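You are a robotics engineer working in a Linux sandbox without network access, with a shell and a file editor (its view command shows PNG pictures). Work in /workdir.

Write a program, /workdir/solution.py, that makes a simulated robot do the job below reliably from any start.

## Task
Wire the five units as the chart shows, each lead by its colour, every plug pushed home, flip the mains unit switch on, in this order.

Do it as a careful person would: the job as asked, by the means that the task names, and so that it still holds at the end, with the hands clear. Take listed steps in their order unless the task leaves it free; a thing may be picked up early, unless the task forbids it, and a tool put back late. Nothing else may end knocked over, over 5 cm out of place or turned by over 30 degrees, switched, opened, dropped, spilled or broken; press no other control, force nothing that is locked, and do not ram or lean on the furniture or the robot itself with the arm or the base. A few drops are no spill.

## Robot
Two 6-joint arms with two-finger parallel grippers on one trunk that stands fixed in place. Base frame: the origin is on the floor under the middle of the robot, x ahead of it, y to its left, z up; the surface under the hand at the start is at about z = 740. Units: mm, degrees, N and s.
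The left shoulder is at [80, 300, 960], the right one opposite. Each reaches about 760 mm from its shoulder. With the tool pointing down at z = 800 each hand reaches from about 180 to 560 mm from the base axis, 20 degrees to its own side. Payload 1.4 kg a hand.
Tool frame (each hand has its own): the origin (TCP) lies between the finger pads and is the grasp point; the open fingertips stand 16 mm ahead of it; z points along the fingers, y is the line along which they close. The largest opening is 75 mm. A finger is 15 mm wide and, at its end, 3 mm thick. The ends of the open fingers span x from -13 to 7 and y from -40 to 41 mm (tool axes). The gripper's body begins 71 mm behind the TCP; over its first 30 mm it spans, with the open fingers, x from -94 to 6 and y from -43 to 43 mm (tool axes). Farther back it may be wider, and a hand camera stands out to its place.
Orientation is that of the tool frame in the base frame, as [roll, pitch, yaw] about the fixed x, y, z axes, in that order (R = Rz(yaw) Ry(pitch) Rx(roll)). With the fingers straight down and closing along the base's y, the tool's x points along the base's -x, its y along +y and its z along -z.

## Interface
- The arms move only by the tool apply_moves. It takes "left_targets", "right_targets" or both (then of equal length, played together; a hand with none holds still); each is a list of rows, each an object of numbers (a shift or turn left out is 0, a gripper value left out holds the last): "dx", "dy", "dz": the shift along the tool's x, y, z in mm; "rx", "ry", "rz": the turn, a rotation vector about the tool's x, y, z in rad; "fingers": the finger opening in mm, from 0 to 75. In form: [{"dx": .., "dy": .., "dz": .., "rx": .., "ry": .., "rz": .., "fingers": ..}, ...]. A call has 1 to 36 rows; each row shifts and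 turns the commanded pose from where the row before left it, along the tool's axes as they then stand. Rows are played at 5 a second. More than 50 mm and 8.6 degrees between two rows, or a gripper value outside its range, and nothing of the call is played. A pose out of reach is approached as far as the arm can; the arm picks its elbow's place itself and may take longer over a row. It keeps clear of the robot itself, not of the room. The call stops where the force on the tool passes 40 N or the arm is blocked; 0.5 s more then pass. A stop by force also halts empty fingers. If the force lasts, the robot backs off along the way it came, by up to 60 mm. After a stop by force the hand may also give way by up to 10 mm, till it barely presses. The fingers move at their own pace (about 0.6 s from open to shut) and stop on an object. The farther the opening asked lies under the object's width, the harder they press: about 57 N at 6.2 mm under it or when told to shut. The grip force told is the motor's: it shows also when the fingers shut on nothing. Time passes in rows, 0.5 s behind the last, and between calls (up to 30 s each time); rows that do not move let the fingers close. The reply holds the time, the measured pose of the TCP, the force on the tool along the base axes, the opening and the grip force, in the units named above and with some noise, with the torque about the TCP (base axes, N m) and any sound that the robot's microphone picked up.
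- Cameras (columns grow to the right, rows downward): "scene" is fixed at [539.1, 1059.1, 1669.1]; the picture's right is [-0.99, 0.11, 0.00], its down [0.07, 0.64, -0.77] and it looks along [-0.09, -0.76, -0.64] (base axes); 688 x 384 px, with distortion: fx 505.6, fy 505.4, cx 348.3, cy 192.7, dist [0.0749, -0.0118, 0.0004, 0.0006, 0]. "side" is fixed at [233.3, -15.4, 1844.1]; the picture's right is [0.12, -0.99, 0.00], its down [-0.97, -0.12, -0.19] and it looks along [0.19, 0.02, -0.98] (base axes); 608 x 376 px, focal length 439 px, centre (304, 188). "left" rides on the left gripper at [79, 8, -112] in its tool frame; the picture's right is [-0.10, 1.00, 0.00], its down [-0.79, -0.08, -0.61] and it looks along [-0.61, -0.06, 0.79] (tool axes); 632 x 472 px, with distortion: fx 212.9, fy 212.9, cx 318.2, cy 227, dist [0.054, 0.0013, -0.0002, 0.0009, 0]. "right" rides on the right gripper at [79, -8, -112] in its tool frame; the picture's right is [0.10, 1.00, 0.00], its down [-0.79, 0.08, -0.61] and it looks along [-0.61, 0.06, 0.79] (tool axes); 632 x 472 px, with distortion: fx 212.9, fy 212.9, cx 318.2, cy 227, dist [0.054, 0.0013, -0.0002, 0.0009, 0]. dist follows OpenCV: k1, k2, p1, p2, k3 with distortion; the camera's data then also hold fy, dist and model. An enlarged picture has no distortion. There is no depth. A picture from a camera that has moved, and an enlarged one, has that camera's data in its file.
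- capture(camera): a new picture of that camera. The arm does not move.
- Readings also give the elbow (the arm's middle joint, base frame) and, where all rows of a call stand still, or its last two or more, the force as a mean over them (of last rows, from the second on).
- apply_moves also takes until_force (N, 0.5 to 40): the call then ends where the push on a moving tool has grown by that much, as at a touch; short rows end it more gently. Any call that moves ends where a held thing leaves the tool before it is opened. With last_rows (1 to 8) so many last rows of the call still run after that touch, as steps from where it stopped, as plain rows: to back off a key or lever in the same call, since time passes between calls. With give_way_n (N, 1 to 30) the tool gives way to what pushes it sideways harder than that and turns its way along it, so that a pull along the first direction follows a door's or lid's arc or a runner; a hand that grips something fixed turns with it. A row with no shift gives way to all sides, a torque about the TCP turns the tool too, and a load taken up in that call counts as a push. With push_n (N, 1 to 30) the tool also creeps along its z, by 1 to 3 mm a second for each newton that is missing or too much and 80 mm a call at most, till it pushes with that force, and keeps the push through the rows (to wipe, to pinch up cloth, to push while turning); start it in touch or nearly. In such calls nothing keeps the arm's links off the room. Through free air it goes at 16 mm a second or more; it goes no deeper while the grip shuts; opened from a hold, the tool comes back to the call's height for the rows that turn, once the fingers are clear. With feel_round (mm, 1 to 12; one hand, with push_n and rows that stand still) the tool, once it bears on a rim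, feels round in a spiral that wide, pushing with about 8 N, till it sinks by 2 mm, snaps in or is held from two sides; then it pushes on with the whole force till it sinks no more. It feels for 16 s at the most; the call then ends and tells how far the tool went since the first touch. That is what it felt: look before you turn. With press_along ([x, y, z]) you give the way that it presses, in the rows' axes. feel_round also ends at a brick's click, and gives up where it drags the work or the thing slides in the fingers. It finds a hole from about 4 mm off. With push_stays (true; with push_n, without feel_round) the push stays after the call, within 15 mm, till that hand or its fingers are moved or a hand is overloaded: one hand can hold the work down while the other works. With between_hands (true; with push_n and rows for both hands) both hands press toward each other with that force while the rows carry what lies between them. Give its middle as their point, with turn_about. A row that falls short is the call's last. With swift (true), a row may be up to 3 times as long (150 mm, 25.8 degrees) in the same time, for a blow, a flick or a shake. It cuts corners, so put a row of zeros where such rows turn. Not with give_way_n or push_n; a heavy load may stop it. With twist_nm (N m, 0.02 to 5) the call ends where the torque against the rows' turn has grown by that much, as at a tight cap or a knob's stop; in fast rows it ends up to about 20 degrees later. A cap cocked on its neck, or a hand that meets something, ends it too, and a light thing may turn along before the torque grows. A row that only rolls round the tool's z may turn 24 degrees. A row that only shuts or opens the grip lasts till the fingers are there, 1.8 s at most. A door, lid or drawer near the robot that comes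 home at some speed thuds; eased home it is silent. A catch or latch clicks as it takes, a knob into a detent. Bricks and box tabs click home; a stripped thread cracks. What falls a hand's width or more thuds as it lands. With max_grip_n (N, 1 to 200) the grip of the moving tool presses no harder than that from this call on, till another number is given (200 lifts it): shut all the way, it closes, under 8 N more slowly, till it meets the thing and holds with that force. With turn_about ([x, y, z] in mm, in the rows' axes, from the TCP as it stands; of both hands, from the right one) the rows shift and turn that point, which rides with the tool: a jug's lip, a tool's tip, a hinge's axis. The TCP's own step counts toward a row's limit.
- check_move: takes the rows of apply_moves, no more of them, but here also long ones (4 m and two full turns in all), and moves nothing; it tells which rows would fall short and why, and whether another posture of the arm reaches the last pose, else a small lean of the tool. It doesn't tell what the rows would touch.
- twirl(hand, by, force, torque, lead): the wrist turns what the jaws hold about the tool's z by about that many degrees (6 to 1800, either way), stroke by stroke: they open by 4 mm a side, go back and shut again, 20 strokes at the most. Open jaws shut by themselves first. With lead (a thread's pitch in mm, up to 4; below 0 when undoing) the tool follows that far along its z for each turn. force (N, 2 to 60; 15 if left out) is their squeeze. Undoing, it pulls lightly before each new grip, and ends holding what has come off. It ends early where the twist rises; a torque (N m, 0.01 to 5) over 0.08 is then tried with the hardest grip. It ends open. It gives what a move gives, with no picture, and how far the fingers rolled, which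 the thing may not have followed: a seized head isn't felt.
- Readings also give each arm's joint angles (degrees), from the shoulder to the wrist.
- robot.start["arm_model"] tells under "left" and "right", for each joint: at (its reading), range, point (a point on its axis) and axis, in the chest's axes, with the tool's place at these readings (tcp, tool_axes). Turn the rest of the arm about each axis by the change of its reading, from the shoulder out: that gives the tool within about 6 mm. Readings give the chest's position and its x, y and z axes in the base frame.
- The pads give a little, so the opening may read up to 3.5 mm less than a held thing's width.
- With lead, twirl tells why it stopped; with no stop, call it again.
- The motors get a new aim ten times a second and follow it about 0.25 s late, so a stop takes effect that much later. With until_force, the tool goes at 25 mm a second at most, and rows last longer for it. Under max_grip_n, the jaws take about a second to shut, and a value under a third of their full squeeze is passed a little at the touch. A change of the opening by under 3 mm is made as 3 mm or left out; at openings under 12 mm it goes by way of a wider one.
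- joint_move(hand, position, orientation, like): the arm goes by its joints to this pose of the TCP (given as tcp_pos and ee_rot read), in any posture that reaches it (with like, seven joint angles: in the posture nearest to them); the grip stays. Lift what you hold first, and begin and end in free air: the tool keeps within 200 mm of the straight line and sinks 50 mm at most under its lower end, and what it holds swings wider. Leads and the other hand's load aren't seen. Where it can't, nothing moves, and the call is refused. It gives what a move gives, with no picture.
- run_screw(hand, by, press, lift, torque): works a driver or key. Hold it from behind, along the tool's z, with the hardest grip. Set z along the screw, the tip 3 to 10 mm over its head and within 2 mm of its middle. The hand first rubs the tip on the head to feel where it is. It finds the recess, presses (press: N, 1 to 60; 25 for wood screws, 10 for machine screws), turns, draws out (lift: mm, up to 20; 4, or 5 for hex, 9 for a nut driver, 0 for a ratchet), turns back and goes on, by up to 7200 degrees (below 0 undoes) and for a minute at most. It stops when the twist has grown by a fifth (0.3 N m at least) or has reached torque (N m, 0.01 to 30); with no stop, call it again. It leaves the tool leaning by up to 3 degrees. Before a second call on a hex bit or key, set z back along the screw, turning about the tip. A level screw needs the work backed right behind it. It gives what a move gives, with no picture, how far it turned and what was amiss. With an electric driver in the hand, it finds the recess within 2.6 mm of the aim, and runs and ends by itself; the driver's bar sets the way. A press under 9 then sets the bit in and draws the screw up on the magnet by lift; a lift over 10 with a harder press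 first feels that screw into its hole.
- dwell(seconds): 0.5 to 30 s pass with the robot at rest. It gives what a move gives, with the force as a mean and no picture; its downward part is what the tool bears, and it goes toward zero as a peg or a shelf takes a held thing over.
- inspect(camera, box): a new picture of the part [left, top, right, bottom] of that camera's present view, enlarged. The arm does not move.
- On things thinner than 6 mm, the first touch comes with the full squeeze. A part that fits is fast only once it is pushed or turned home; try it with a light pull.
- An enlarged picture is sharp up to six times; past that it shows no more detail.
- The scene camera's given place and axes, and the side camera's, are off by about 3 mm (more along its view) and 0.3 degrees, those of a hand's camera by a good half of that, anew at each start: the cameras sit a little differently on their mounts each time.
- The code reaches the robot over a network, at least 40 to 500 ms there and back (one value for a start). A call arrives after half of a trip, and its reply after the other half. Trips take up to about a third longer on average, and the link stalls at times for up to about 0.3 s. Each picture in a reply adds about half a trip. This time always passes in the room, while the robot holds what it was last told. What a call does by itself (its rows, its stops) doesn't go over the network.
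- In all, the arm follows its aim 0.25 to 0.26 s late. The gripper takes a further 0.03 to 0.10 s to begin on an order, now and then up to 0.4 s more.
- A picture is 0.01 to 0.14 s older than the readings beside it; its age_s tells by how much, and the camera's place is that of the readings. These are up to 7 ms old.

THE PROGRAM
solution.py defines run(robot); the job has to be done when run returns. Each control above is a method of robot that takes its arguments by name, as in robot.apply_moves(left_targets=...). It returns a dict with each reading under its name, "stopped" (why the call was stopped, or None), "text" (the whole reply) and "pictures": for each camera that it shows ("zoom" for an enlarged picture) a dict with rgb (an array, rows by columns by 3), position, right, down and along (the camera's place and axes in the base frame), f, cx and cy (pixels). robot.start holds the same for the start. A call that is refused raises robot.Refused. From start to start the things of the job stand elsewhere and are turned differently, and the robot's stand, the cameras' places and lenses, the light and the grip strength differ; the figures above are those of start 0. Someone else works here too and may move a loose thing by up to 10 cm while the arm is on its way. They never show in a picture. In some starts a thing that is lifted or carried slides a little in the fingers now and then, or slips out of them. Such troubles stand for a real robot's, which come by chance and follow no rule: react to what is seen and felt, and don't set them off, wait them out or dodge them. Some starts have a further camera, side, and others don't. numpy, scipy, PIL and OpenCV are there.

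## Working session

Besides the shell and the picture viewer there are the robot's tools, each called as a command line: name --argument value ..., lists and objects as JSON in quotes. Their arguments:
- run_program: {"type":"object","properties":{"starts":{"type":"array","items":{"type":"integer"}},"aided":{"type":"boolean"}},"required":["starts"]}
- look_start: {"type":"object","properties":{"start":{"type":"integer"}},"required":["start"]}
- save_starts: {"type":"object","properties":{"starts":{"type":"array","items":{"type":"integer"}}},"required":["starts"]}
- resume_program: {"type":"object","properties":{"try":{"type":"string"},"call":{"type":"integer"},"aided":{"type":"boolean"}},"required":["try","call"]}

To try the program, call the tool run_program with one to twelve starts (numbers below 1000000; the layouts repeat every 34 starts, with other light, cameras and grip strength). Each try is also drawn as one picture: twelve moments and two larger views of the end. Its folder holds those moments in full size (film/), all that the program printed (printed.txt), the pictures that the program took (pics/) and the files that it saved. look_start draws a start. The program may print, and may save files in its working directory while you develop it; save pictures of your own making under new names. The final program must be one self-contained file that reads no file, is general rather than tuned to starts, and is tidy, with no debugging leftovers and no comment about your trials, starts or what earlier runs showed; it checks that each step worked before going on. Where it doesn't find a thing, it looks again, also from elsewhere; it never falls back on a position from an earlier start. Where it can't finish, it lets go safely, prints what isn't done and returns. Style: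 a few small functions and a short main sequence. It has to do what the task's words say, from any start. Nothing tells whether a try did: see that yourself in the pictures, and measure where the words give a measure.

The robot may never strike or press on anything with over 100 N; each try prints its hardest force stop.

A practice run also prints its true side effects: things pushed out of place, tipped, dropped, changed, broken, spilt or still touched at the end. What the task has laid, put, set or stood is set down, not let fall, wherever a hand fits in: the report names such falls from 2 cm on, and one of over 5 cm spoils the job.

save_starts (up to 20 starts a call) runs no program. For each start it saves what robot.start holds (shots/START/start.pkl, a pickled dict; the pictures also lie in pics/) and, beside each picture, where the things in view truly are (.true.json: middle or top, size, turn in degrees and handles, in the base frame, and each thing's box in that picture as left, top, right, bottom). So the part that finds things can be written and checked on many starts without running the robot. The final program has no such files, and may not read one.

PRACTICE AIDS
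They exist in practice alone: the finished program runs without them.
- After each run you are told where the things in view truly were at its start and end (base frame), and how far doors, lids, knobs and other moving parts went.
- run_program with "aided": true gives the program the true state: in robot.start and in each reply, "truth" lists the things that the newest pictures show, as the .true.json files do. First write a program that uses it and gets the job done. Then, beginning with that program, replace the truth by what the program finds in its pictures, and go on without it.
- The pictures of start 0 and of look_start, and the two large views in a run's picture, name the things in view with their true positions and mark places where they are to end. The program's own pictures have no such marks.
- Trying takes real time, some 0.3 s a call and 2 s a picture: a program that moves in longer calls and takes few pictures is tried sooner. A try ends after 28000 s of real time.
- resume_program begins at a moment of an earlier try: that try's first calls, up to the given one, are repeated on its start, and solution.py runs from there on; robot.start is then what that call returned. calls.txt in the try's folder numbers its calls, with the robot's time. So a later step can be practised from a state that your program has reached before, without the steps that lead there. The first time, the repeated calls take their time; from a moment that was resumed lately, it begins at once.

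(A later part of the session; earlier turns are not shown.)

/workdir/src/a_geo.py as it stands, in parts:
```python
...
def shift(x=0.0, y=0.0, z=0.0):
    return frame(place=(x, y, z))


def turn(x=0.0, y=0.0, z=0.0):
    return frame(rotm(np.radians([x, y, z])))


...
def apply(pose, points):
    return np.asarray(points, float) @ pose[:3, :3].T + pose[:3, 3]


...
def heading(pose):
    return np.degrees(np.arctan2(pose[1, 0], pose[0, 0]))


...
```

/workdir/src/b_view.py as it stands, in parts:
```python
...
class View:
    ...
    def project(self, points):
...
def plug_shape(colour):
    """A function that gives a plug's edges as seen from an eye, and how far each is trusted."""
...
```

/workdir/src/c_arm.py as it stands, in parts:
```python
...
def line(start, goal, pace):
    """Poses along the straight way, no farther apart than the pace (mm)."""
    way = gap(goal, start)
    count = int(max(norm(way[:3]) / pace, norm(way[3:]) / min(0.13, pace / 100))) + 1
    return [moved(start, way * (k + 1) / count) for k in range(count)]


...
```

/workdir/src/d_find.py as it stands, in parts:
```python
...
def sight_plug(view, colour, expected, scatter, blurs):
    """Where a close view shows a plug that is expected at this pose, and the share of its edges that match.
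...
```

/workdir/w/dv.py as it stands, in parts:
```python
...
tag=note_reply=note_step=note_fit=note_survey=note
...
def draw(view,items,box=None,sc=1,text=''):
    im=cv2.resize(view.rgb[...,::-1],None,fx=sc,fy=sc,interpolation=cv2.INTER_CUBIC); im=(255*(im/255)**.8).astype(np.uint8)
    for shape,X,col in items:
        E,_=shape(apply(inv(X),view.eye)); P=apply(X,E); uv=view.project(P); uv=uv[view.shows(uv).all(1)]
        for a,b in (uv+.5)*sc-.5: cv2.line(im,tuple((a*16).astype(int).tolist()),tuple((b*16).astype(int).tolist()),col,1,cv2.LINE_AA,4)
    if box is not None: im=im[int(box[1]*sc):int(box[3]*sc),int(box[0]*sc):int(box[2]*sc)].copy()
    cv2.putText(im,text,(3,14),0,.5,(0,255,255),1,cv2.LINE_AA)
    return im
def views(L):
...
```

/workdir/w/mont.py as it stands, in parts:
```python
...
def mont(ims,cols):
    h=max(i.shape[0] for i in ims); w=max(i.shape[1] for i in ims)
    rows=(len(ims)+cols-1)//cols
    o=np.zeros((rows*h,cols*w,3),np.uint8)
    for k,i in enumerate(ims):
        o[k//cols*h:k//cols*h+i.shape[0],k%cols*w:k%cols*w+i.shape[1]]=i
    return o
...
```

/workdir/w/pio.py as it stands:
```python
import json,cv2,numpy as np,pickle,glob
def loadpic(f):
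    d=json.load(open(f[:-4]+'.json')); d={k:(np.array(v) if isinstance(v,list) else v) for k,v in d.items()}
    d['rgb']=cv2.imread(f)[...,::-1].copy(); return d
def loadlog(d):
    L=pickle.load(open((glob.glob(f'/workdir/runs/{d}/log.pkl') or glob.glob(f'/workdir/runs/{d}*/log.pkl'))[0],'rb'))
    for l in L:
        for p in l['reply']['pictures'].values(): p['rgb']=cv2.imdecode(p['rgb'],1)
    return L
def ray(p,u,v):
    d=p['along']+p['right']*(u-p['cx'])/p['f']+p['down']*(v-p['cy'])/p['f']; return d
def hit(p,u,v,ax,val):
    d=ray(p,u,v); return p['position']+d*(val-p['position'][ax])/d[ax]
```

```bash
cd /workdir && python3 w/sum.py 018; cat w/dv.py
```

```text
## /018_start10
14 y START/l (402,68|-80) g0,-40,0: h0.94 L1.0 h0.92 w12.9 H0.76 f.79/.94 f.79/.93 2.5 4.3 7.8 9.5 p16:11.4 p19:13.3* HOME
48 y KEY/l (356,384|80) g0,-40,0: h0.96 L1.0 h0.91 w14.1 H0.93 f.86/.91 SLID f.88/.89 2.0 4.2 7.9 12.1 p16:16.0* HOME
80 w SUPPLY/l (362,440|70) g0,-40,0: h0.87 L0.88 h0.88 w13.0 H0.83 f.78/.92 f.75/.89 2.0 3.3 4.5 6.1 p16:7.1 p19:9.6* HOME
113 w LOGIC/l (270,18|-110) g0,-40,0: h0.95 L1.0 h0.96 w13.0 H0.84 f.77/.92 f.79/.91 3.0 4.3 5.6 6.8 p16:8.1 p19:11.7* HOME
147 r LOAD/r (338,-6|80) g0,-40,0: h0.93 L1.0 h0.94 w13.0 H0.9 f.86/.93 f.86/.92 3.4 5.0 6.4 9.4 p16:11.2* HOME
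180 r POWER/l (290,-156|-110) g0,-40,0: h1.0 L1.0 h0.97 w13.2 H0.79 f.83/.86 f.85/.9 4.2 5.2 7.5 9.3 p16:13.2* HOME
213 g COIL/r (388,-166|-80) g0,-20,0 MOVE: h0.98 L1.0 h0.98 w13.2
232 g COIL/r (394,-170|-20) g0,-40,0: h0.96 L1.0 h0.96 w13.2 H0.82 f.7/.92 f.76/.91 1.6 5.9 10.3 11.1 p16:11.7 p19:11.9 p22:12.2 p25:12.5 p28:-0.6! p30:14.9! p30:24.0! p30:32.5*! HOME
271 g MOTOR/r (294,-104|120) g0,-40,0: h0.92 L1.0 h0.91 w13.9 H0.82 f.92/.93 f.79/.93 2.4 5.2 11.1 19.6 p16:27.3 p19:30.7* HOME
304 b PULSE/l (262,-78|-80) g0,-20,0 MOVE: h1.0 L1.0 h1.0 w14.1
324 b PULSE/r (360,-112|-10) g0,-40,0: h0.94 L1.0 h0.95 w14.1 H0.87 f.9/.89 f.84/.89 1.6 2.2 6.1 8.2 p16:9.1 p19:12.7* HOME
358 b STEP/r (210,146|120) g13,-40,-5 MOVE: h0.93 L1.0 h0.95 w14.1 REFUSED
378 b STEP/l (356,186|60) g0,-40,0: h0.92 L1.0 h1.0 w14.1 H0.75 f.78/.85 f.8/.77 1.5 2.7 5.4 6.7 p16:7.5 p19:11.3* HOME knob 0.89 11.4 9.0 w10.9 s6:4.0 s10:16.8 s14:17.4 knob 0.87 11.3 -9.1 <All plugs are home and the switch is on.> <real 899>
## /018_start14
14 r POWER/r (474,-478|-60) g0,-40,0: h0.96 L1.0 h0.93 w19.2 h0.97 L1.0 h0.89 COMB24 w14.0 H0.84 SLID f.68/.87 f.51/.91 -28.8 -30.6 -30.8 -31.0 MISS f.56/.78 f.44/.77 -26.1 -26.0 -25.4 -25.2 MISS f.46/.83 f.47/.82 -19.4 -17.9 -16.3 -14.9 p16:-14.7 p19:-14.4 p22:-14.4 p25:-14.0 p28:-13.0 p30:-13.1 p30:4.2! p30:1.8! p32:-0.4! p32:-1.4! NO SNAP seated POWER 0.18
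94 y START/l (466,-64|-90) g0,-40,0: h1.0 L1.0 h0.98 w13.0 H0.9 f.91/.92 f.91/.95 1.8 4.3 6.6 10.1 p16:11.2 p19:13.5 p22:15.7* HOME
129 y KEY/l (428,278|70) g0,-40,0: h0.95 L1.0 h0.97 w13.5 H0.83 f.82/.94 f.76/.88 1.3 6.1 10.3 15.3* HOME
160 g COIL/r (506,-258|-70) g13,-40,-5 MOVE LEAD: h0.84 L1.0 h0.87 w0.0 h0.81 L1.0 h0.8 COMB24 w0.0 h0.83 L0.99 h0.84 COMB42 w0.0 <green lead: the fingers did not close on the plug>
195 r POWER/r (466,-316|-100) g0,0,0 MOVE: h0.95 L1.0 h0.95 w13.0
214 r POWER/r (446,-310|-10) g0,-40,0: h0.93 L1.0 h0.94 w14.0 H0.88 SLID f.88/.89 f.9/.9 3.5 5.0 6.3 7.7 p16:8.5 p19:9.8 p22:11.6* HOME
248 w LOGIC/l (382,-58|-80) g0,-40,0: h0.88 L1.0 h0.89 w13.0 H0.88 f.85/.93 f.87/.91 2.0 3.8 5.8 7.5 p16:12.1* HOME
281 w SUPPLY/r (338,130|110) g0,-40,0: h0.9 L1.0 h0.9 w13.2 H0.87 f.81/.89 f.83/.87 1.9 4.0 6.2 8.0 p16:12.4* HOME
314 g COIL/r (516,-290|-50) g28,-20,-5 MOVE LEAD: h0.8 L0.99 h0.78 w0.0 <green lead: the fingers did not close on the plug>
333 r LOAD/r (312,-58|100) g0,-40,0: h0.94 L1.0 h0.96 w13.0 H0.81 f.85/.87 f.83/.88 4.2 5.4 7.1 7.8 p16:8.7 p19:9.5 p22:13.0* HOME
368 g COIL/r (514,-288|-50) g28,-20,-5 MOVE LEAD: h0.85 L1.0 h0.59 w0.0 <green lead: the fingers did not close on the plug>
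387 b PULSE/r (336,-234|-120) g-28,0,178 MOVE: h0.94 L0.0pin h0.96 w14.5
406 b STEP/r (504,32|60) g-27,-39,10 MOVE: h1.0 L1.0 h0.7 w14.5 REFUSED
426 b PULSE/r (354,-238|-90) g0,-20,0 MOVE: h1.0 L1.0 h1.0 w14.0
445 b PULSE/r (408,-242|-20) g0,-40,0: h1.0 L1.0 h0.82 w14.0 H0.76 f.83/.84 f.81/.84 3.3 6.1 9.0 13.2* HOME
476 b STEP/l (444,72|30) g0,-40,0: h0.86 L1.0 h0.83 w2.0 h0.83 L1.0 h0.99 COMB24 w14.0 H0.67 f.67/.86 f.65/.85 1.7 3.4 5.5 8.3* HOME
516 g COIL/r (514,-288|-50) g28,-20,-5 MOVE LEAD: h0.79 L1.0 h0.7 w0.0 <green lead: the fingers did not close on the plug>
535 g COIL/r (510,-286|-50) g28,-20,-5 MOVE LEAD: h0.76 L0.99 h0.72 w0.0 h0.83 L1.0 h0.91 COMB24 w2.2
562 g COIL/r (450,-332|10) g0,-40,0: h0.87 L1.0 h0.93 w13.0 H0.79 f.79/.89 f.71/.87 4.6 9.3 11.4 15.6 p16:17.6 p19:18.6 p22:19.6 p25:19.3! p28:21.8! p30:26.7! p30:27.7! p30:30.3*! HOME
601 g MOTOR/r (322,-228|130) g0,0,0 MOVE: h0.93 L1.0 h0.93 w13.2
620 g MOTOR/r (406,-228|30) g0,-40,0: h0.92 L0.75 h0.98 w14.0 H0.88 f.84/.86 f.84/.92 2.3 5.4 11.3 18.6 p16:21.8 p19:27.1 p22:31.5* HOME knob 0.9 11.3 8.8 w10.8 s6:2.2 s10:15.3 s14:16.9 s18:16.6 knob 0.94 11.2 -8.9 <All plugs are home and the switch is on.> <real 1527>
## /018_start18
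14 g COIL/r (498,-334|-60) g0,0,0 MOVE: h0.93 L1.0 h0.96 w12.9
33 r POWER/r (418,-250|-80) g0,-40,0: h0.95 L1.0 h0.97 w12.9 H0.76 f.87/.93 f.86/.88 4.4 6.4 8.5 10.0 p16:13.9* HOME
65 r LOAD/l (416,56|40) g0,-40,0: h0.9 L1.0 h0.93 w14.0 H0.79 f.7/.92 f.64/.91 2.6 4.6 6.5 8.4 p16:11.4* HOME
98 y KEY/l (378,356|90) g0,-40,0: h0.88 L1.0 h0.92 w12.9 H0.77 f.82/.93 SLID f.8/.9 3.3 5.7 8.8 10.8 p16:12.6 p19:14.8* HOME
131 y START/l (384,150|-80) g0,-40,0: h0.89 L1.0 h0.94 w14.0 H0.88 f.74/.91 f.85/.91 4.9 6.8 10.3 13.4 p16:14.7 p19:16.1 p22:18.9* HOME
165 g COIL/r (354,-318|-30) g0,-40,0: h0.99 L1.0 h0.96 w12.9 H0.79 f.83/.9 f.79/.88 3.5 8.4 12.3 13.3 p16:14.7 p19:15.2 p22:15.6 p25:15.4! p28:21.2! p30:22.6! p30:23.1! p30:26.9! p32:27.1! p32:35.3*! HOME
206 g MOTOR/r (316,-116|100) g0,-40,0: h0.95 L1.0 h0.94 w13.6 H0.76 f.82/.93 f.84/.9 2.4 4.5 10.5 18.2 p16:20.2 p19:21.4 p22:24.0 p25:31.3* HOME
241 w LOGIC/l (306,-26|-120) g0,-40,0: h0.97 L1.0 h0.94 w12.9 H0.75 f.74/.91 f.66/.91 3.4 6.2 8.0 12.7* HOME
273 w SUPPLY/l (362,250|70) g0,-40,0: h0.96 L1.0 h0.93 w13.6 H0.88 f.69/.89 f.72/.86 2.3 3.4 4.6 5.6 p16:6.8 p19:9.7* HOME
306 b STEP/l (224,290|100) g14,-20,-2 MOVE: h0.98 L1.0 h0.98 w14.0
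325 b STEP/l (362,194|10) g0,-40,0: h0.93 L1.0 h0.9 w14.3 H0.83 f.83/.87 SLID f.83/.81 -0.6 1.2 5.8 8.1 p16:12.1* HOME
357 b PULSE/l (272,-80|-80) g0,0,0 MOVE: h1.0 L1.0 h1.0 w14.0
377 b PULSE/l (332,-78|-20) g0,-20,0 MOVE: h0.96 L1.0 h0.94 w14.3
397 b PULSE/r (388,-108|-20) g0,-40,0: h0.96 L1.0 h0.98 w14.0 H0.77 f.75/.85 f.79/.82 2.3 2.9 5.4 7.1 p16:7.9 p19:11.2* HOME knob 0.87 11.0 9.0 w10.8 s6:0.3 s10:2.0 s14:14.7 s18:15.5 s22:15.4 knob 0.87 10.9 -8.9 <All plugs are home and the switch is on.> <real 962>
## s/018_start2
14 w LOGIC/l (410,-26|-90) g0,-40,0: h0.9 L1.0 h0.88 w12.8 H0.77 f.72/.92 f.77/.92 4.2 4.8 6.1 7.2 p16:10.4 p19:12.0* HOME
48 w SUPPLY/l (408,260|80) g0,-40,0: h0.9 L0.89 h0.9 w12.8 H0.72 f.69/.9 f.63/.89 2.7 5.9 6.2 6.6 p16:7.3 p19:8.1 p22:8.3 p25:8.9 p28:10.7 p30:12.6* HOME
85 y START/l (486,130|-80) g14,-20,-2 MOVE: h0.94 L0.75 h0.94 w13.0
104 y KEY/l (410,360|60) g0,-40,0: h0.98 L1.0 h0.92 w13.0 H0.82 f.82/.92 f.87/.88 1.9 4.7 7.9 9.4 p16:9.9 p19:13.2* HOME
137 y START/l (404,162|-80) g0,-40,0: h0.96 L1.0 h0.96 w13.3 H0.85 f.84/.9 f.8/.9 3.7 6.1 6.9 11.5* HOME
168 r POWER/r (386,-300|-80) g0,-40,0: h0.97 L1.0 h0.9 w12.9 H0.7 f.82/.89 f.8/.87 4.0 5.9 7.8 9.1 p16:9.7 p19:13.0* HOME
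201 r LOAD/r (332,54|110) g0,-40,0: h0.92 L1.0 h0.95 w13.0 H0.77 f.75/.9 f.84/.9 3.8 4.5 4.4 4.5 p16:4.8 p19:4.8 p22:4.8 p25:4.7 p28:4.9 p30:4.9 p30:-4.8! p30:10.0 p32:12.2*! HOME
242 g COIL/r (440,-212|-90) g0,-20,0 MOVE: h0.89 L1.0 h1.0 w13.0
261 g COIL/r (436,-226|-30) g0,-40,0: h0.96 L1.0 h0.91 w12.9 H0.8 SLID f.91/.88 f.85/.85 3.4 7.7 13.5 19.7 p16:22.4 p19:23.3 p22:26.8 p25:31.3 p28:33.6*! HOME
297 g MOTOR/r (340,-108|120) g0,-40,0: h0.94 L1.0 h0.98 w12.9 H0.82 f.75/.86 f.74/.86 1.2 7.2 14.3 19.4 p16:21.8 p19:24.7 p22:28.1 p25:31.2* HOME
332 b STEP/l (330,270|70) g0,-40,0: h0.99 L1.0 h1.0 w14.1 H0.87 f.74/.89 SLID f.89/.86 3.3 4.6 6.5 8.4 p16:12.3* HOME
364 b PULSE/l (244,-64|-130) g0,-40,0: h0.94 L1.0 h0.98 w14.1 H0.85 f.87/.64 f.92/.79 -1.3 2.0 6.1 7.9 p16:11.6* HOME knob 0.87 11.4 9.1 w10.7 s6:1.1 s10:10.4 s14:17.4 s18:18.5 knob 0.86 11.7 -8.7 <All plugs are home and the switch is on.> <real 952>
## s/018_start3
14 y KEY/l (460,160|50) g0,-40,0: h0.57 <yellow lead: no plug where one was seen>
27 w LOGIC/l (496,130|-70) g13,-40,-5 MOVE: h0.97 L0.91 h0.96 w13.6
46 g MOTOR/r (470,14|90) g0,-40,0: h0.91 L0.99 h0.98 w13.0 H0.9 f.79/.91 f.75/.89 3.2 8.2 11.8 14.5 p16:17.5 p19:19.6 p22:20.8 p25:22.0 p28:25.3! p30:27.7! p30:29.2! p30:30.9*! HOME
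86 g COIL/r (444,-318|-60) g0,-40,0: h0.94 L1.0 h0.99 w13.4 H0.84 SLID f.85/.93 f.79/.92 2.4 7.7 10.3 12.7 p16:13.6 p19:20.3 p22:29.4* HOME
120 w LOGIC/l (400,176|-20) g0,-40,0: h0.87 L1.0 h0.86 w13.2 H0.81 f.69/.93 f.85/.95 3.3 4.2 6.6 10.4* HOME
152 w SUPPLY/l (328,228|110) g0,18,0 MOVE: h0.89 L0.93 h1.0 w13.2
171 w SUPPLY/l (368,208|50) g0,-40,0: h0.86 L0.99 h0.81 w13.2 H0.71 SLID f.71/.93 f.79/.91 3.2 4.1 5.6 10.1* HOME
202 b STEP/l (406,128|70) g0,-34,0: h0.97 L1.0 h1.0 w13.9 H0.76 f.75/.88 f.78/.87 -0.9 -0.6 -0.8 -0.7 MISS f.83/.89 f.87/.88 2.8 3.7 7.2 8.9 p16:9.7 p19:11.4 p22:13.5* HOME
249 b PULSE/l (354,-140|-100) g0,-40,0: h0.98 L1.0 h1.0 w14.1 H0.91 f.91/.78 f.82/.82 2.7 3.5 6.8 9.1 p16:13.6* HOME
282 r LOAD/r (442,-26|70) g0,-40,0: h0.84 L1.0 h0.89 w13.2 H0.69 f.71/.83 f.74/.75 6.2 8.5 11.2 16.1* HOME
314 r POWER/l (310,-146|-120) g0,-20,0 MOVE: h0.95 L1.0 h0.97 w13.0
334 r POWER/r (374,-142|-60) g0,-40,0: h0.94 L1.0 h0.93 w13.6 H0.87 f.81/.87 f.76/.81 2.0 3.6 5.7 6.9 p16:9.0 p19:11.6* HOME
368 y KEY/l (450,148|-130) g14,0,0 MOVE: h0.52 <yellow lead: no plug where one was seen>
381 y START/l (422,40|-110) g0,-20,0 MOVE: h0.83 L1.0 h0.83 w13.0
401 y KEY/l (444,318|70) g0,-40,0: h0.92 L1.0 h0.91 w13.2 H0.8 f.73/.89 f.81/.82 0.1 2.3 6.2 9.4 p16:12.6* HOME
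433 y START/l (432,128|-90) g0,-40,0: h0.77 L1.0 h0.92 w13.2 H0.79 f.7/.76 f.61/.85 -14.3 -10.8 -9.1 -8.8 p16:-0.8 p19:0.2 p22:0.1 p25:0.1 p28:-16.5! p30:-12.3! p30:-7.4! p30:-4.7! p32:-5.0! p32:-10.1! MISS f.65/.84 SLID f.71/.82 4.6 5.0 5.1 4.5 p16:4.5 p19:4.6 p22:4.6 p25:-1.9! p28:-6.2! p30:-7.8! p30:-9.5! p30:-7.6! p32:-6.1! p32:-8.5! MISS f.67/.77 f.65/.83 3.6 4.2 4.0 3.9 p16:3.6 p19:3.5 p22:3.6 p25:3.6 p28:-4.1! p30:-10.8! p30:-11.5! p30:-12.6! p32:-8.9! p32:-13.4! MISS f.74/.86 f.68/.81 3.5 3.8 3.5 3.5 MISS <yellow lead: the plug did not go in>
538 y START/l (438,158|-30) g0,-40,0: h0.64 L1.0 h0.73 w13.3 H0.85 f.84/.84 f.85/.88 0.2 3.4 6.9 9.5 p16:11.0 p19:13.7* HOME knob 0.87 11.1 9.1 w11.6 s6:5.1 s10:17.5 s14:18.5 knob 0.85 11.4 -8.7 <All plugs are home and the switch is on.> <real 1842>
## s/018_start5
14 y START/l (378,64|-90) g0,-40,0: h0.97 L1.0 h0.93 w12.8 H0.77 f.8/.93 f.8/.91 2.3 4.8 6.8 9.4 p16:10.5 p19:11.1 p22:11.9 p25:14.9* HOME
50 g COIL/r (440,-354|-80) g0,-20,0 MOVE: h0.95 L1.0 h0.99 w13.1
69 g MOTOR/r (382,-142|40) g0,-40,0: h1.0 L1.0 h0.99 w13.1 H0.91 f.86/.94 f.82/.92 2.9 8.1 10.9 12.5 p16:12.7 p19:14.7 p22:21.2 p25:29.6* HOME
104 g COIL/r (354,-320|-70) g0,-40,0: h1.0 L1.0 h1.0 w13.4 H0.82 f.76/.94 f.87/.93 4.7 10.0 15.3 19.3 p16:24.4 p19:29.0* HOME
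137 y KEY/l (364,380|70) g0,-40,0: h0.84 L1.0 h0.92 w12.8 H0.81 f.82/.93 f.84/.89 1.9 2.3 3.5 6.9 p16:8.0 p19:8.2 p22:9.0 p25:12.0*! HOME
172 w SUPPLY/l (350,398|80) g0,-40,0: h0.91 L0.99 h0.87 w12.8 H0.74 f.73/.89 f.8/.91 2.8 3.9 5.4 8.2* HOME
203 w LOGIC/l (304,12|-90) g0,-40,0: h0.99 L1.0 h0.92 w12.8 H0.77 f.67/.92 f.71/.92 2.3 5.3 7.6 11.7* HOME
235 b STEP/l (196,282|100) g28,-20,-5 MOVE: h0.88 L1.0 h0.95 w0.0 h0.86 L1.0 h0.92 COMB24 w0.0 <blue lead: the fingers did not close on the plug>
262 r LOAD/r (230,92|90) g0,-20,0 MOVE: h0.97 L1.0 h0.97 w12.8
282 r LOAD/l (388,30|20) g0,-40,0: h0.89 L1.0 h0.88 w12.8 H0.66 f.8/.89 f.85/.89 3.9 5.5 7.3 8.7 p16:12.6* HOME
315 r POWER/l (252,-132|-120) g0,-34,0: h0.96 L1.0 h0.96 w12.8 H0.83 f.76/.82 f.81/.78 4.2 4.8 7.3 12.6* HOME
347 b PULSE/r (244,-66|-80) g0,0,180 MOVE: h0.91 L0.0pin h0.9 w14.4
367 b PULSE/l (332,-22|-30) g0,-20,0 MOVE: h0.96 L1.0 h0.91 w14.1
387 b PULSE/r (392,-102|-10) g0,-40,0: h0.98 L1.0 h0.98 w14.1 H0.89 f.89/.85 f.85/.84 -0.7 -0.9 -0.8 -0.5 MISS f.87/.85 f.94/.84 -0.2 -0.0 0.0 -0.0 MISS f.83/.83 f.85/.82 -0.3 0.4 5.9 9.3 p16:12.8* HOME
444 b STEP/r (212,148|120) g13,-40,-5 MOVE: h0.98 L1.0 h1.0 w14.4 REFUSED
464 b STEP/l (364,194|60) g0,-40,0: h0.97 L1.0 h0.97 w14.4 H0.82 f.86/.81 f.81/.8 1.7 2.5 5.4 7.0 p16:8.0 p19:11.2* HOME knob 0.84 11.2 9.1 w11.5 s6:2.9 s10:16.3 s14:16.8 knob 0.84 11.2 -8.8 <All plugs are home and the switch is on.> <real 1086>
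## s/018_start6
14 g COIL/r (410,-374|-80) g0,-40,0: h0.94 L1.0 h0.94 w12.9 H0.8 f.73/.93 f.82/.93 3.0 6.1 10.8 12.7 p16:16.3 p19:20.5 p22:24.7 p25:30.7* HOME
49 g MOTOR/r (326,-188|100) g0,-40,0: h0.96 L1.0 h0.95 w13.2 H0.83 f.67/.93 f.77/.92 4.3 8.3 14.0 17.5 p16:19.8 p19:21.6 p22:26.2 p25:28.1*! HOME
84 y START/l (364,-28|-100) g0,-40,0: h1.0 L1.0 h1.0 w12.9 H0.81 f.85/.92 f.86/.93 1.3 4.0 8.8 10.8 p16:13.5 p19:15.2* HOME
118 y KEY/l (362,284|80) g0,-40,0: h0.97 L1.0 h0.97 w13.2 H0.83 f.83/.94 f.81/.89 1.8 5.0 8.3 11.1 p16:13.9 p19:15.7* HOME
151 w LOGIC/l (316,-56|-90) g0,-40,0: h0.99 L0.99 h0.91 w12.7 H0.74 f.71/.93 f.75/.95 4.4 4.6 5.0 5.2 p16:4.9 p19:4.8 p22:4.9 p25:4.7 p28:4.9 p30:10.2 p30:14.0* HOME
190 w SUPPLY/r (302,136|100) g0,-40,0: h0.94 L1.0 h0.94 w13.3 H0.92 f.8/.86 f.81/.85 3.2 4.1 6.0 7.4 p16:12.0* HOME
223 r POWER/r (288,-332|-70) g0,-34,0: h0.95 L1.0 h0.97 w13.2 H0.87 f.78/.87 f.82/.88 3.2 4.2 5.7 7.6 p16:8.9 p19:11.5* HOME
256 r LOAD/r (234,-74|130) g0,-40,0: h0.93 L1.0 h0.96 w12.9 H0.83 f.72/.84 f.78/.85 2.5 3.6 4.9 9.3* HOME
288 b STEP/r (268,144|90) g0,-34,0: h0.94 L1.0 h0.98 w14.3 H0.88 f.83/.87 f.79/.78 2.4 3.9 6.3 10.7* HOME
320 b PULSE/r (262,-204|-110) g0,0,180 MOVE: h0.95 L0.0pin h0.92 w14.1
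339 b PULSE/r (338,-162|-50) g0,-40,0: h1.0 L1.0 h0.89 w14.1 H0.87 f.93/.8 f.91/.76 1.2 2.0 4.7 6.4 p16:10.3* HOME knob 0.9 11.1 8.9 w10.9 s6:0.2 s10:2.9 s14:15.8 s18:16.4 knob 0.9 11.0 -9.0 <All plugs are home and the switch is on.> <real 879>
## s/018_start7
14 w LOGIC/l (474,120|-80) g0,-40,0: h0.92 L0.99 h0.88 w12.9 H0.87 f.85/.92 f.85/.9 2.2 4.0 5.6 6.3 p16:7.6 p19:9.2 p22:11.2* HOME
49 w SUPPLY/l (444,268|70) g0,-40,0: h0.84 L0.98 h0.44 w12.9 H0.82 f.9/.92 f.86/.9 3.0 4.4 5.7 7.9 p16:10.0* HOME
81 r LOAD/r (504,-44|80) g-13,-40,5 MOVE LEAD: h0.95 L0.99 h0.91 w1.2 h0.91 L0.99 h0.98 COMB24 w0.0 h0.87 L0.99 h0.9 COMB42 w0.0 <red lead: the fingers did not close on the plug>
117 g COIL/r (456,-266|-80) g0,-40,0: h0.97 L1.0 h0.99 w12.9 H0.73 f.72/.94 f.78/.92 4.2 8.2 9.9 9.9 p16:10.1 p19:10.7 p22:18.7 p25:28.8* HOME
152 g MOTOR/r (372,-80|100) g0,-40,0: h0.95 L1.0 h0.95 w13.2 H0.76 f.82/.91 f.71/.89 2.7 6.8 11.3 13.5 p16:14.8 p19:16.7 p22:26.0 p25:30.9* HOME
187 y KEY/l (436,298|80) g0,-40,0: h0.97 L1.0 h0.99 w13.2 H0.82 f.89/.9 f.89/.87 1.8 3.9 7.0 9.0 p16:10.0 p19:11.9 p22:13.7* HOME
221 y START/l (348,190|-120) g0,-20,0 MOVE: h0.97 L1.0 h1.0 w13.2
240 y START/l (388,194|-60) g0,-40,0: h0.95 L1.0 h0.94 w13.8 H0.85 f.88/.91 f.83/.91 1.7 3.2 4.6 8.5 p16:9.6 p19:10.1 p22:12.6* HOME
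274 r POWER/r (414,-262|-100) g0,0,0 MOVE: h0.93 L0.75 h0.94 w13.2
293 r POWER/r (398,-288|-40) g0,-40,0: h0.85 L1.0 h0.96 w13.2 H0.86 SLID f.9/.88 f.78/.91 3.0 4.7 6.5 7.9 p16:8.5 p19:11.3* HOME
326 r LOAD/r (384,88|110) g0,-40,0: h0.91 L1.0 h0.95 w13.2 H0.8 f.79/.89 f.8/.85 2.5 3.5 5.0 6.5 p16:8.1 p19:10.9* HOME
360 b STEP/l (290,208|80) g0,-20,0 MOVE: h0.93 L1.0 h0.97 w14.1
379 b STEP/l (406,194|20) g0,-40,0: h0.99 L1.0 h1.0 w14.4 H0.82 f.82/.88 f.82/.81 2.4 3.5 6.7 8.8 p16:11.4* HOME
411 b PULSE/l (266,-78|-120) g0,-40,0: h0.95 L1.0 h1.0 w14.1 H0.75 SLID f.89/.9 f.87/.75 4.8 7.6 10.0 14.1* HOME knob 0.87 11.1 9.0 w10.5 s6:1.4 s10:14.8 s14:15.8 s18:15.6 knob 0.88 11.2 -8.9 <All plugs are home and the switch is on.> <real 974>
import sys; sys.path.insert(0,'/workdir/w')
from pio import *; from mont import mont; from tr import truth
np.set_printoptions(precision=2,suppress=True,linewidth=200)
for f in sorted(glob.glob('/workdir/src/*.py')): exec(compile(open(f).read(),f,'exec'))
def note(*a): pass
tag=note_reply=note_step=note_fit=note_survey=note
def rpose(r,h): return frame(Rotation.from_euler('xyz',r[h+'_ee_rot'],degrees=True).as_matrix(),r[h+'_tcp_pos'])
def d6(v): return np.asarray(v)*[1,1,1,57.3,57.3,57.3]
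def draw(view,items,box=None,sc=1,text=''):
    im=cv2.resize(view.rgb[...,::-1],None,fx=sc,fy=sc,interpolation=cv2.INTER_CUBIC); im=(255*(im/255)**.8).astype(np.uint8)
    for shape,X,col in items:
        E,_=shape(apply(inv(X),view.eye)); P=apply(X,E); uv=view.project(P); uv=uv[view.shows(uv).all(1)]
        for a,b in (uv+.5)*sc-.5: cv2.line(im,tuple((a*16).astype(int).tolist()),tuple((b*16).astype(int).tolist()),col,1,cv2.LINE_AA,4)
    if box is not None: im=im[int(box[1]*sc):int(box[3]*sc),int(box[0]*sc):int(box[2]*sc)].copy()
    cv2.putText(im,text,(3,14),0,.5,(0,255,255),1,cv2.LINE_AA)
    return im
def views(L):
    last={}
    for i,l in enumerate(L):
        r=l['reply']
        if 'left_tcp_pos' in r: last=r
        if l['call'] in('capture','inspect'):
            h=l['args']['camera']; v=View(list(r['pictures'].values())[0]); v.i=i; v.tag=l['tag']; v.call=l['call']; v.hand=h; v.truth=r.get('truth'); v.last=last
            if h in('left','right'):
                v.tool=rpose(last,h); v.width=last[h+'_width']
            yield v
def mask(v):
    for p in hand_parts(v.width): v.hide(apply(v.tool,p))
    return v
def true_plug(t):
    c=t['name'].split()[0]
    return frame(rotm([0,0,np.radians(t['yaw']+90)]),t['centre'])@turn(y=90-t["tilt"])@shift(t['size'][2]/2-PIN[c]-13)
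def true_row(L):
    for l in L:
        for t in l['reply'].get('truth') or []:
            if 'switch' in t['name'] and t['now']<.5: return shift(t['centre'][0]-45,t['centre'][1]-8.5,740)
def fits(L):
    V=list(views(L))
    for a,b in zip(V,V[1:]):
        if a.tag and a.tag[0]=='fit' and a.call=='capture' and b.call=='inspect': yield a,b
class Fake:
    def __init__(s,L): s.start=L[0]['reply']
def aims(L):
    """yields (i, call, hand, aim, pose, arm) for each move"""
    R=Fake(L); arms={h:Arm(R,h) for h in('left','right')}
    for i,l in enumerate(L):
        a=l['args']; r=l['reply']
        if l['call']=='joint_move': h=a['hand']; arms[h].aim=frame(Rotation.from_euler('xyz',a['orientation'],degrees=True).as_matrix(),a['position'])
        elif l['call']=='apply_moves':
            h='left' if 'left_targets' in a else 'right'
            for row in a[h+'_targets']: arms[h].aim=arms[h].aim@nudge(np.array([row.get(k,0) for k in('dx','dy','dz','rx','ry','rz')],float))
        else: continue
        arms[h].read(r); yield i,l,arms[h]
```

View /workdir/runs/018_start14/film.png

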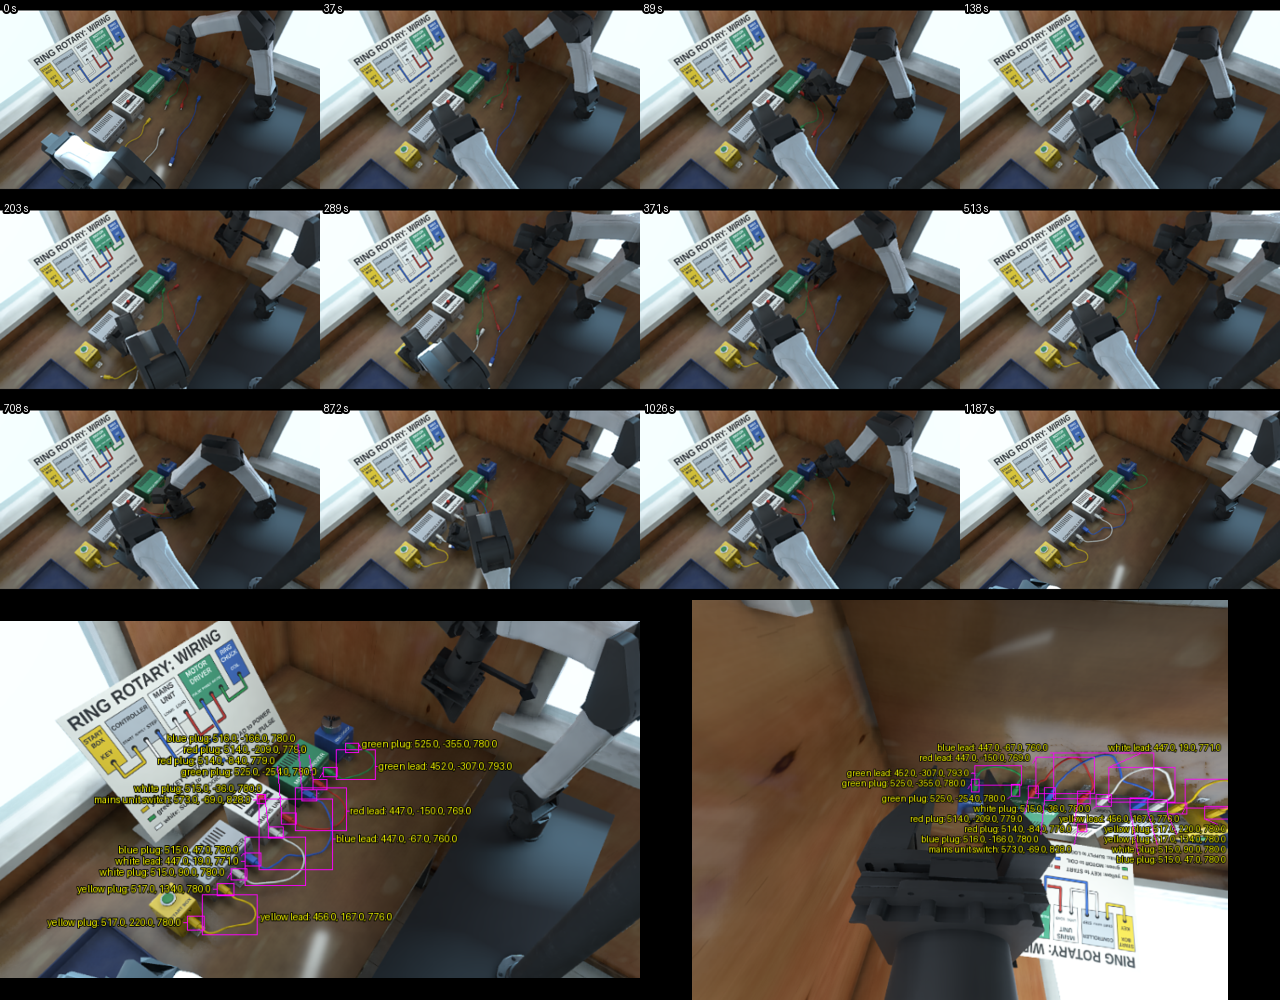

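```bash
cd /workdir && cat w/hov.py; grep -E "^(16[0-9]|17[0-9]|18[0-9]|19[0-4]|31[4-9]|32[0-9]|33[0-2]|53[5-9]|54[0-9]|55[0-9]|56[0-2]) " runs/018_start14/printed.txt | cut -c1-220; echo; grep -E "^(8[1-9]|9[0-9]|10[0-9]|11[0-7]) " runs/018_start7/printed.txt | cut -c1-250; echo;  grep -E "^(23[5-9]|24[0-9]|25[0-9]|26[0-2]) " runs/018_start5/printed.txt | cut -c1-250
```

```text
from dv import *
ims=[]
for a in sys.argv[1:]:
  run,*idx=a.split(','); L=loadlog(run); idx=[int(i) for i in idx]
  for v in views(L):
    if v.tag[:1]==('hover',) and v.call=='inspect' and any(0<=v.i-i<6 for i in idx):
        _,colour,plug,grip=v.tag; e=shift(z=-5)@plug
        seen,share=sight_plug(v,colour,e,(10,10,5,5,3,8),(1.5,.9,.55,.3))
        ts=[true_plug(t) for t in v.truth or [] if t['name']==colour+' plug']; T=min(ts,key=lambda T:apart(T,plug)) if ts else seen
        print(v.i,colour,round(share,2),'seen-true',d6(gap(seen,T)).round(1))
        ims.append(draw(v,[(plug_shape(colour),seen,(255,0,255))],sc=.6,text=f'{run} {v.i} {share:.2f}'))
cv2.imwrite('w/m.png',mont(ims,4))
160 t296 survey  ~y(458,166|50 1.05) g(398,-40|120 1.53) g(506,-258|-70 1.49 !-10,-7,-1|0) ~g(498,-236|110 1.02) w(346,216|100 1.56) w(382,-54|-80 1.55) ~w(236,-236|-70 1.42) r(330,-106|140 1.56) r(466,-316|-100 1.49 !-1
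160 t296 == green [ 506. -258.] -70 COIL right [ 13.43 -39.8   -4.89] (array([ 433.64, -359.57]), 0, 'LEAD')
163 t302 hover 0.84 [ 7.2  3.5 -3.1 -1.7  1.8 -2.7]
163 t302   lead -1.0 1.0
165 t307 hover 0.87 [ 1.2  0.2  0.5 -0.6  2.5  0.1]
166 t311 take 0 [ 5.3  3.3  3.1  0.2 -0.9 -0.1]
167 t312 width 0.0
171 t318 hover 0.81 [ 7.   2.  -4.1 -4.   1.6 -1.3]
171 t318   lead -1.0 1.0
173 t323 hover 0.8 [ 1.8 -1.5  0.3 -1.5  1.8  0. ]
174 t329 take 24 [ 9.7 11.3  6.3  0.4 -2.1  0.4]
175 t330 width 0.0
179 t336 hover 0.83 [  8.6 -14.   -2.8  -1.3   2.1  -2.4]
179 t336   lead -1.0 0.99
181 t340 hover 0.84 [ 1.8  0.  -0.3 -1.4  1.8  0.1]
182 t348 take 42 [10.4 20.7  5.4  0.9 -2.2  1.3]
183 t349 width 0.0
314 t572 survey  ~y(444,150|-130 1.14) g(426,-64|110 1.53) g(516,-290|-50 1.49 !-6,-7,-6|5) ~w(236,-232|-70 1.44) r(312,-58|100 1.59 !-5,2,0|175) ~r(316,-80|-80 0.83) b(272,34|100 1.55) b(334,-308|-80 1.51) ~b(304,-62|90
314 t572 == green [ 516. -290.] -50 COIL right [ 27.71 -19.6   -4.89] (array([ 433.64, -330.  ]), 0, 'LEAD')
317 t579 hover 0.8 [ 1.4  9.8  0.4 -6.5 -4.  -2.9]
317 t579   lead -1.0 0.99
319 t584 hover 0.78 [ 0.2  0.  -0.4 -5.8 -3.5 -0.3]
320 t590 take 0 [ 1.4  2.6 -2.   0.2 -0.3  0.3]
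321 t591 width 0.0
535 t937 survey  ~y(442,148|-130 1.02) g(426,-62|110 1.53) g(510,-286|-50 1.50 !-7,-7,-5|4) ~g(494,-270|130 0.83) ~w(210,-158|110 1.44) ~r(418,-160|-100 0.83) ~b(400,-84|100 1.04)
535 t937 == green [ 510. -286.] -50 COIL right [ 27.71 -19.6   -4.89] (array([ 433.64, -326.  ]), 0, 'LEAD')
538 t944 hover 0.76 [ 2.   8.2 -0.7 -5.2 -1.5 -0.7]
538 t944   lead -1.0 0.99
540 t950 hover 0.72 [ 0.9  0.2 -0.6 -4.9 -1.2 -0.2]
541 t956 take 0 [ 1.5  1.1 -0.9 -0.1 -0.5  0.2]
542 t957 width 0.0
546 t963 hover 0.83 [ 5.8  8.5 -1.7 -2.4 -6.9 -7.6]
546 t963   lead -1.0 1.0
548 t967 hover 0.91 [ 1.6 -1.6 -0.5 -3.7 -7.3 -0.8]
549 t973 take 24 [-2.   9.3 -0.4  1.2 -0.4  0.9]
550 t974 width 2.2
562 t989 survey  ~y(440,148|-130 1.03) g(450,-332|10 1.56) g(310,-188|100 1.56) ~g(428,-336|-170 0.85) ~w(234,-234|-70 1.45) ~r(418,-148|-120 0.85) ~b(466,-20|-110 0.95)
562 t989 == green [ 450. -332.] 10 COIL right [  0. -40.   0.] 

81 t137 survey  y(436,298|80 1.42) y(430,76|-100 1.17) ~y(416,166|90 1.10) g(454,-268|-90 1.52) g(444,-26|100 1.52) ~w(242,-222|-80 1.18) r(504,-44|80 1.54 !-12,1,0|7) r(402,-296|-110 1.54) ~r(500,-66|-100 0.87) b(264,-148|-90 1.49) b(290,200|80 1.47
81 t137 == red [504. -44.] 80 LOAD right [-13.43 -39.8    4.89] (array([435.11,  18.63]), 0, 'LEAD')
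85 t145 hover 0.95 [16.4 10.2 13.2  5.6 -2.5 -8.2]
85 t145   lead -1.0 0.99
87 t150 hover 0.91 [-0.7 -0.   0.9  5.  -3.8  0.2]
88 t154 take 0 [ 2.3 -0.  -0.3 -0.  -0.4 -0.2]
89 t155 width 1.2
93 t161 hover 0.91 [ 7.5 13.3 12.9  5.3 -2.2  2.9]
93 t161   lead -1.0 0.99
95 t166 hover 0.98 [-0.9 -2.3  0.1  4.8 -2.2 -0.7]
96 t172 take 24 [  2.3 -15.7   2.4  -0.5   0.4  -2.1]
97 t173 width 0.0
101 t179 hover 0.87 [ 17.1  23.9  14.    5.5  -2.5 -12.6]
101 t179   lead -1.0 0.99
103 t185 hover 0.9 [-0.6 -0.4  0.9  5.1 -3.4  0.3]
104 t193 take 42 [  3.7 -15.4   1.7  -0.8  -0.6  -1.5]
105 t194 width 0.0
117 t205 survey  y(438,304|80 1.41) y(430,68|-90 1.15) ~y(416,166|90 1.10) g(444,-18|90 1.53 !-8,8,0|-4) g(456,-266|-80 1.52) ~g(446,-40|-70 1.04) ~w(242,-222|-80 1.21) r(414,-264|-110 1.50) r(510,-26|80 1.47 !-11,-4,0|2) ~r(502,-58|40 0.93) b(264,-1
117 t205 == green [ 456. -266.] -80 COIL right [  0. -40.   0.] 

235 t411 survey  ~y(386,262|-130 1.06) ~w(238,130|-80 1.31) r(230,92|90 1.56) r(240,-174|-90 1.47) ~r(228,12|110 1.00) b(196,282|100 1.58 !-11,0,0|3) b(246,-70|-80 1.53) ~b(204,226|120 1.02)
235 t411 == blue [196. 282.] 100 STEP left [ 27.71 -19.6   -4.89] (array([355.53, 186.53]), 0, '')
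238 t418 hover 0.88 [13.8  4.7  5.6 -1.  -1.8  2.5]
238 t418   lead -1.0 1.0
240 t422 hover 0.95 [-0.3  0.2 -2.8  3.3 -1.8 -1.2]
241 t426 take 0 [ 2.7 -2.8 -0.9  0.  -0.4  0. ]
242 t427 width 0.0
246 t433 hover 0.86 [ 4.4  3.2  4.1  0.9 -2.4  4.7]
246 t433   lead -1.0 1.0
248 t437 hover 0.92 [ 0.5 -0.7 -0.1  1.6 -1.5 -0.1]
249 t443 take 24 [  7.1 -19.2  -2.4  -4.2   0.1   1.2]
250 t444 width 0.0
262 t455 survey  ~y(408,226|-170 1.07) ~w(204,-138|110 1.19) r(230,92|90 1.56) r(240,-174|-90 1.46) ~r(228,10|-90 1.00) b(180,286|90 1.55) b(244,-66|-80 1.55) ~b(212,174|90 1.08)
262 t455 == red [230.  92.] 90 LOAD right [  0. -20.   0.] (array([386.87,  16.34]), 0, '')
```

```bash
cd /workdir && cat > w/hv2.py <<'E'
from dv import *
# hv2.py run,idx,... : hover zooms with the planned finger landing marked
ims=[]
for a in sys.argv[1:]:
  run,*idx=a.split(','); L=loadlog(run); idx=[int(i) for i in idx]
  for v in views(L):
    if v.tag[:1]==('hover',) and v.call=='inspect' and any(abs(v.i-i)<=1 for i in idx):
        _,colour,plug,grip=v.tag[:4]; e=plug
        seen,share=sight_plug(v,colour,e,(10,10,5,5,3,8),(1.5,.9,.55,.3))
        flat=shift(*seen[:3,3])@turn(z=heading(seen))
        im=draw(v,[(plug_shape(colour),seen,(255,0,255))],sc=.6,text=f'{run} {v.i} {share:.2f}')
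        for s in(1,-1):
            p=v.project(apply(flat@grip,[(-6,14*s,16),(6,14*s,16)]))*.6
            cv2.line(im,tuple(p[0].astype(int).tolist()),tuple(p[1].astype(int).tolist()),(0,255,255),2)
        ims.append(im)
cv2.imwrite('w/m.png',mont(ims,4))
E
python3 w/hv2.py 018_start14,163,165,317,319,540,548 018_start7,85,87 018_start5,238,240,246,248
```

```text
(no output)
```

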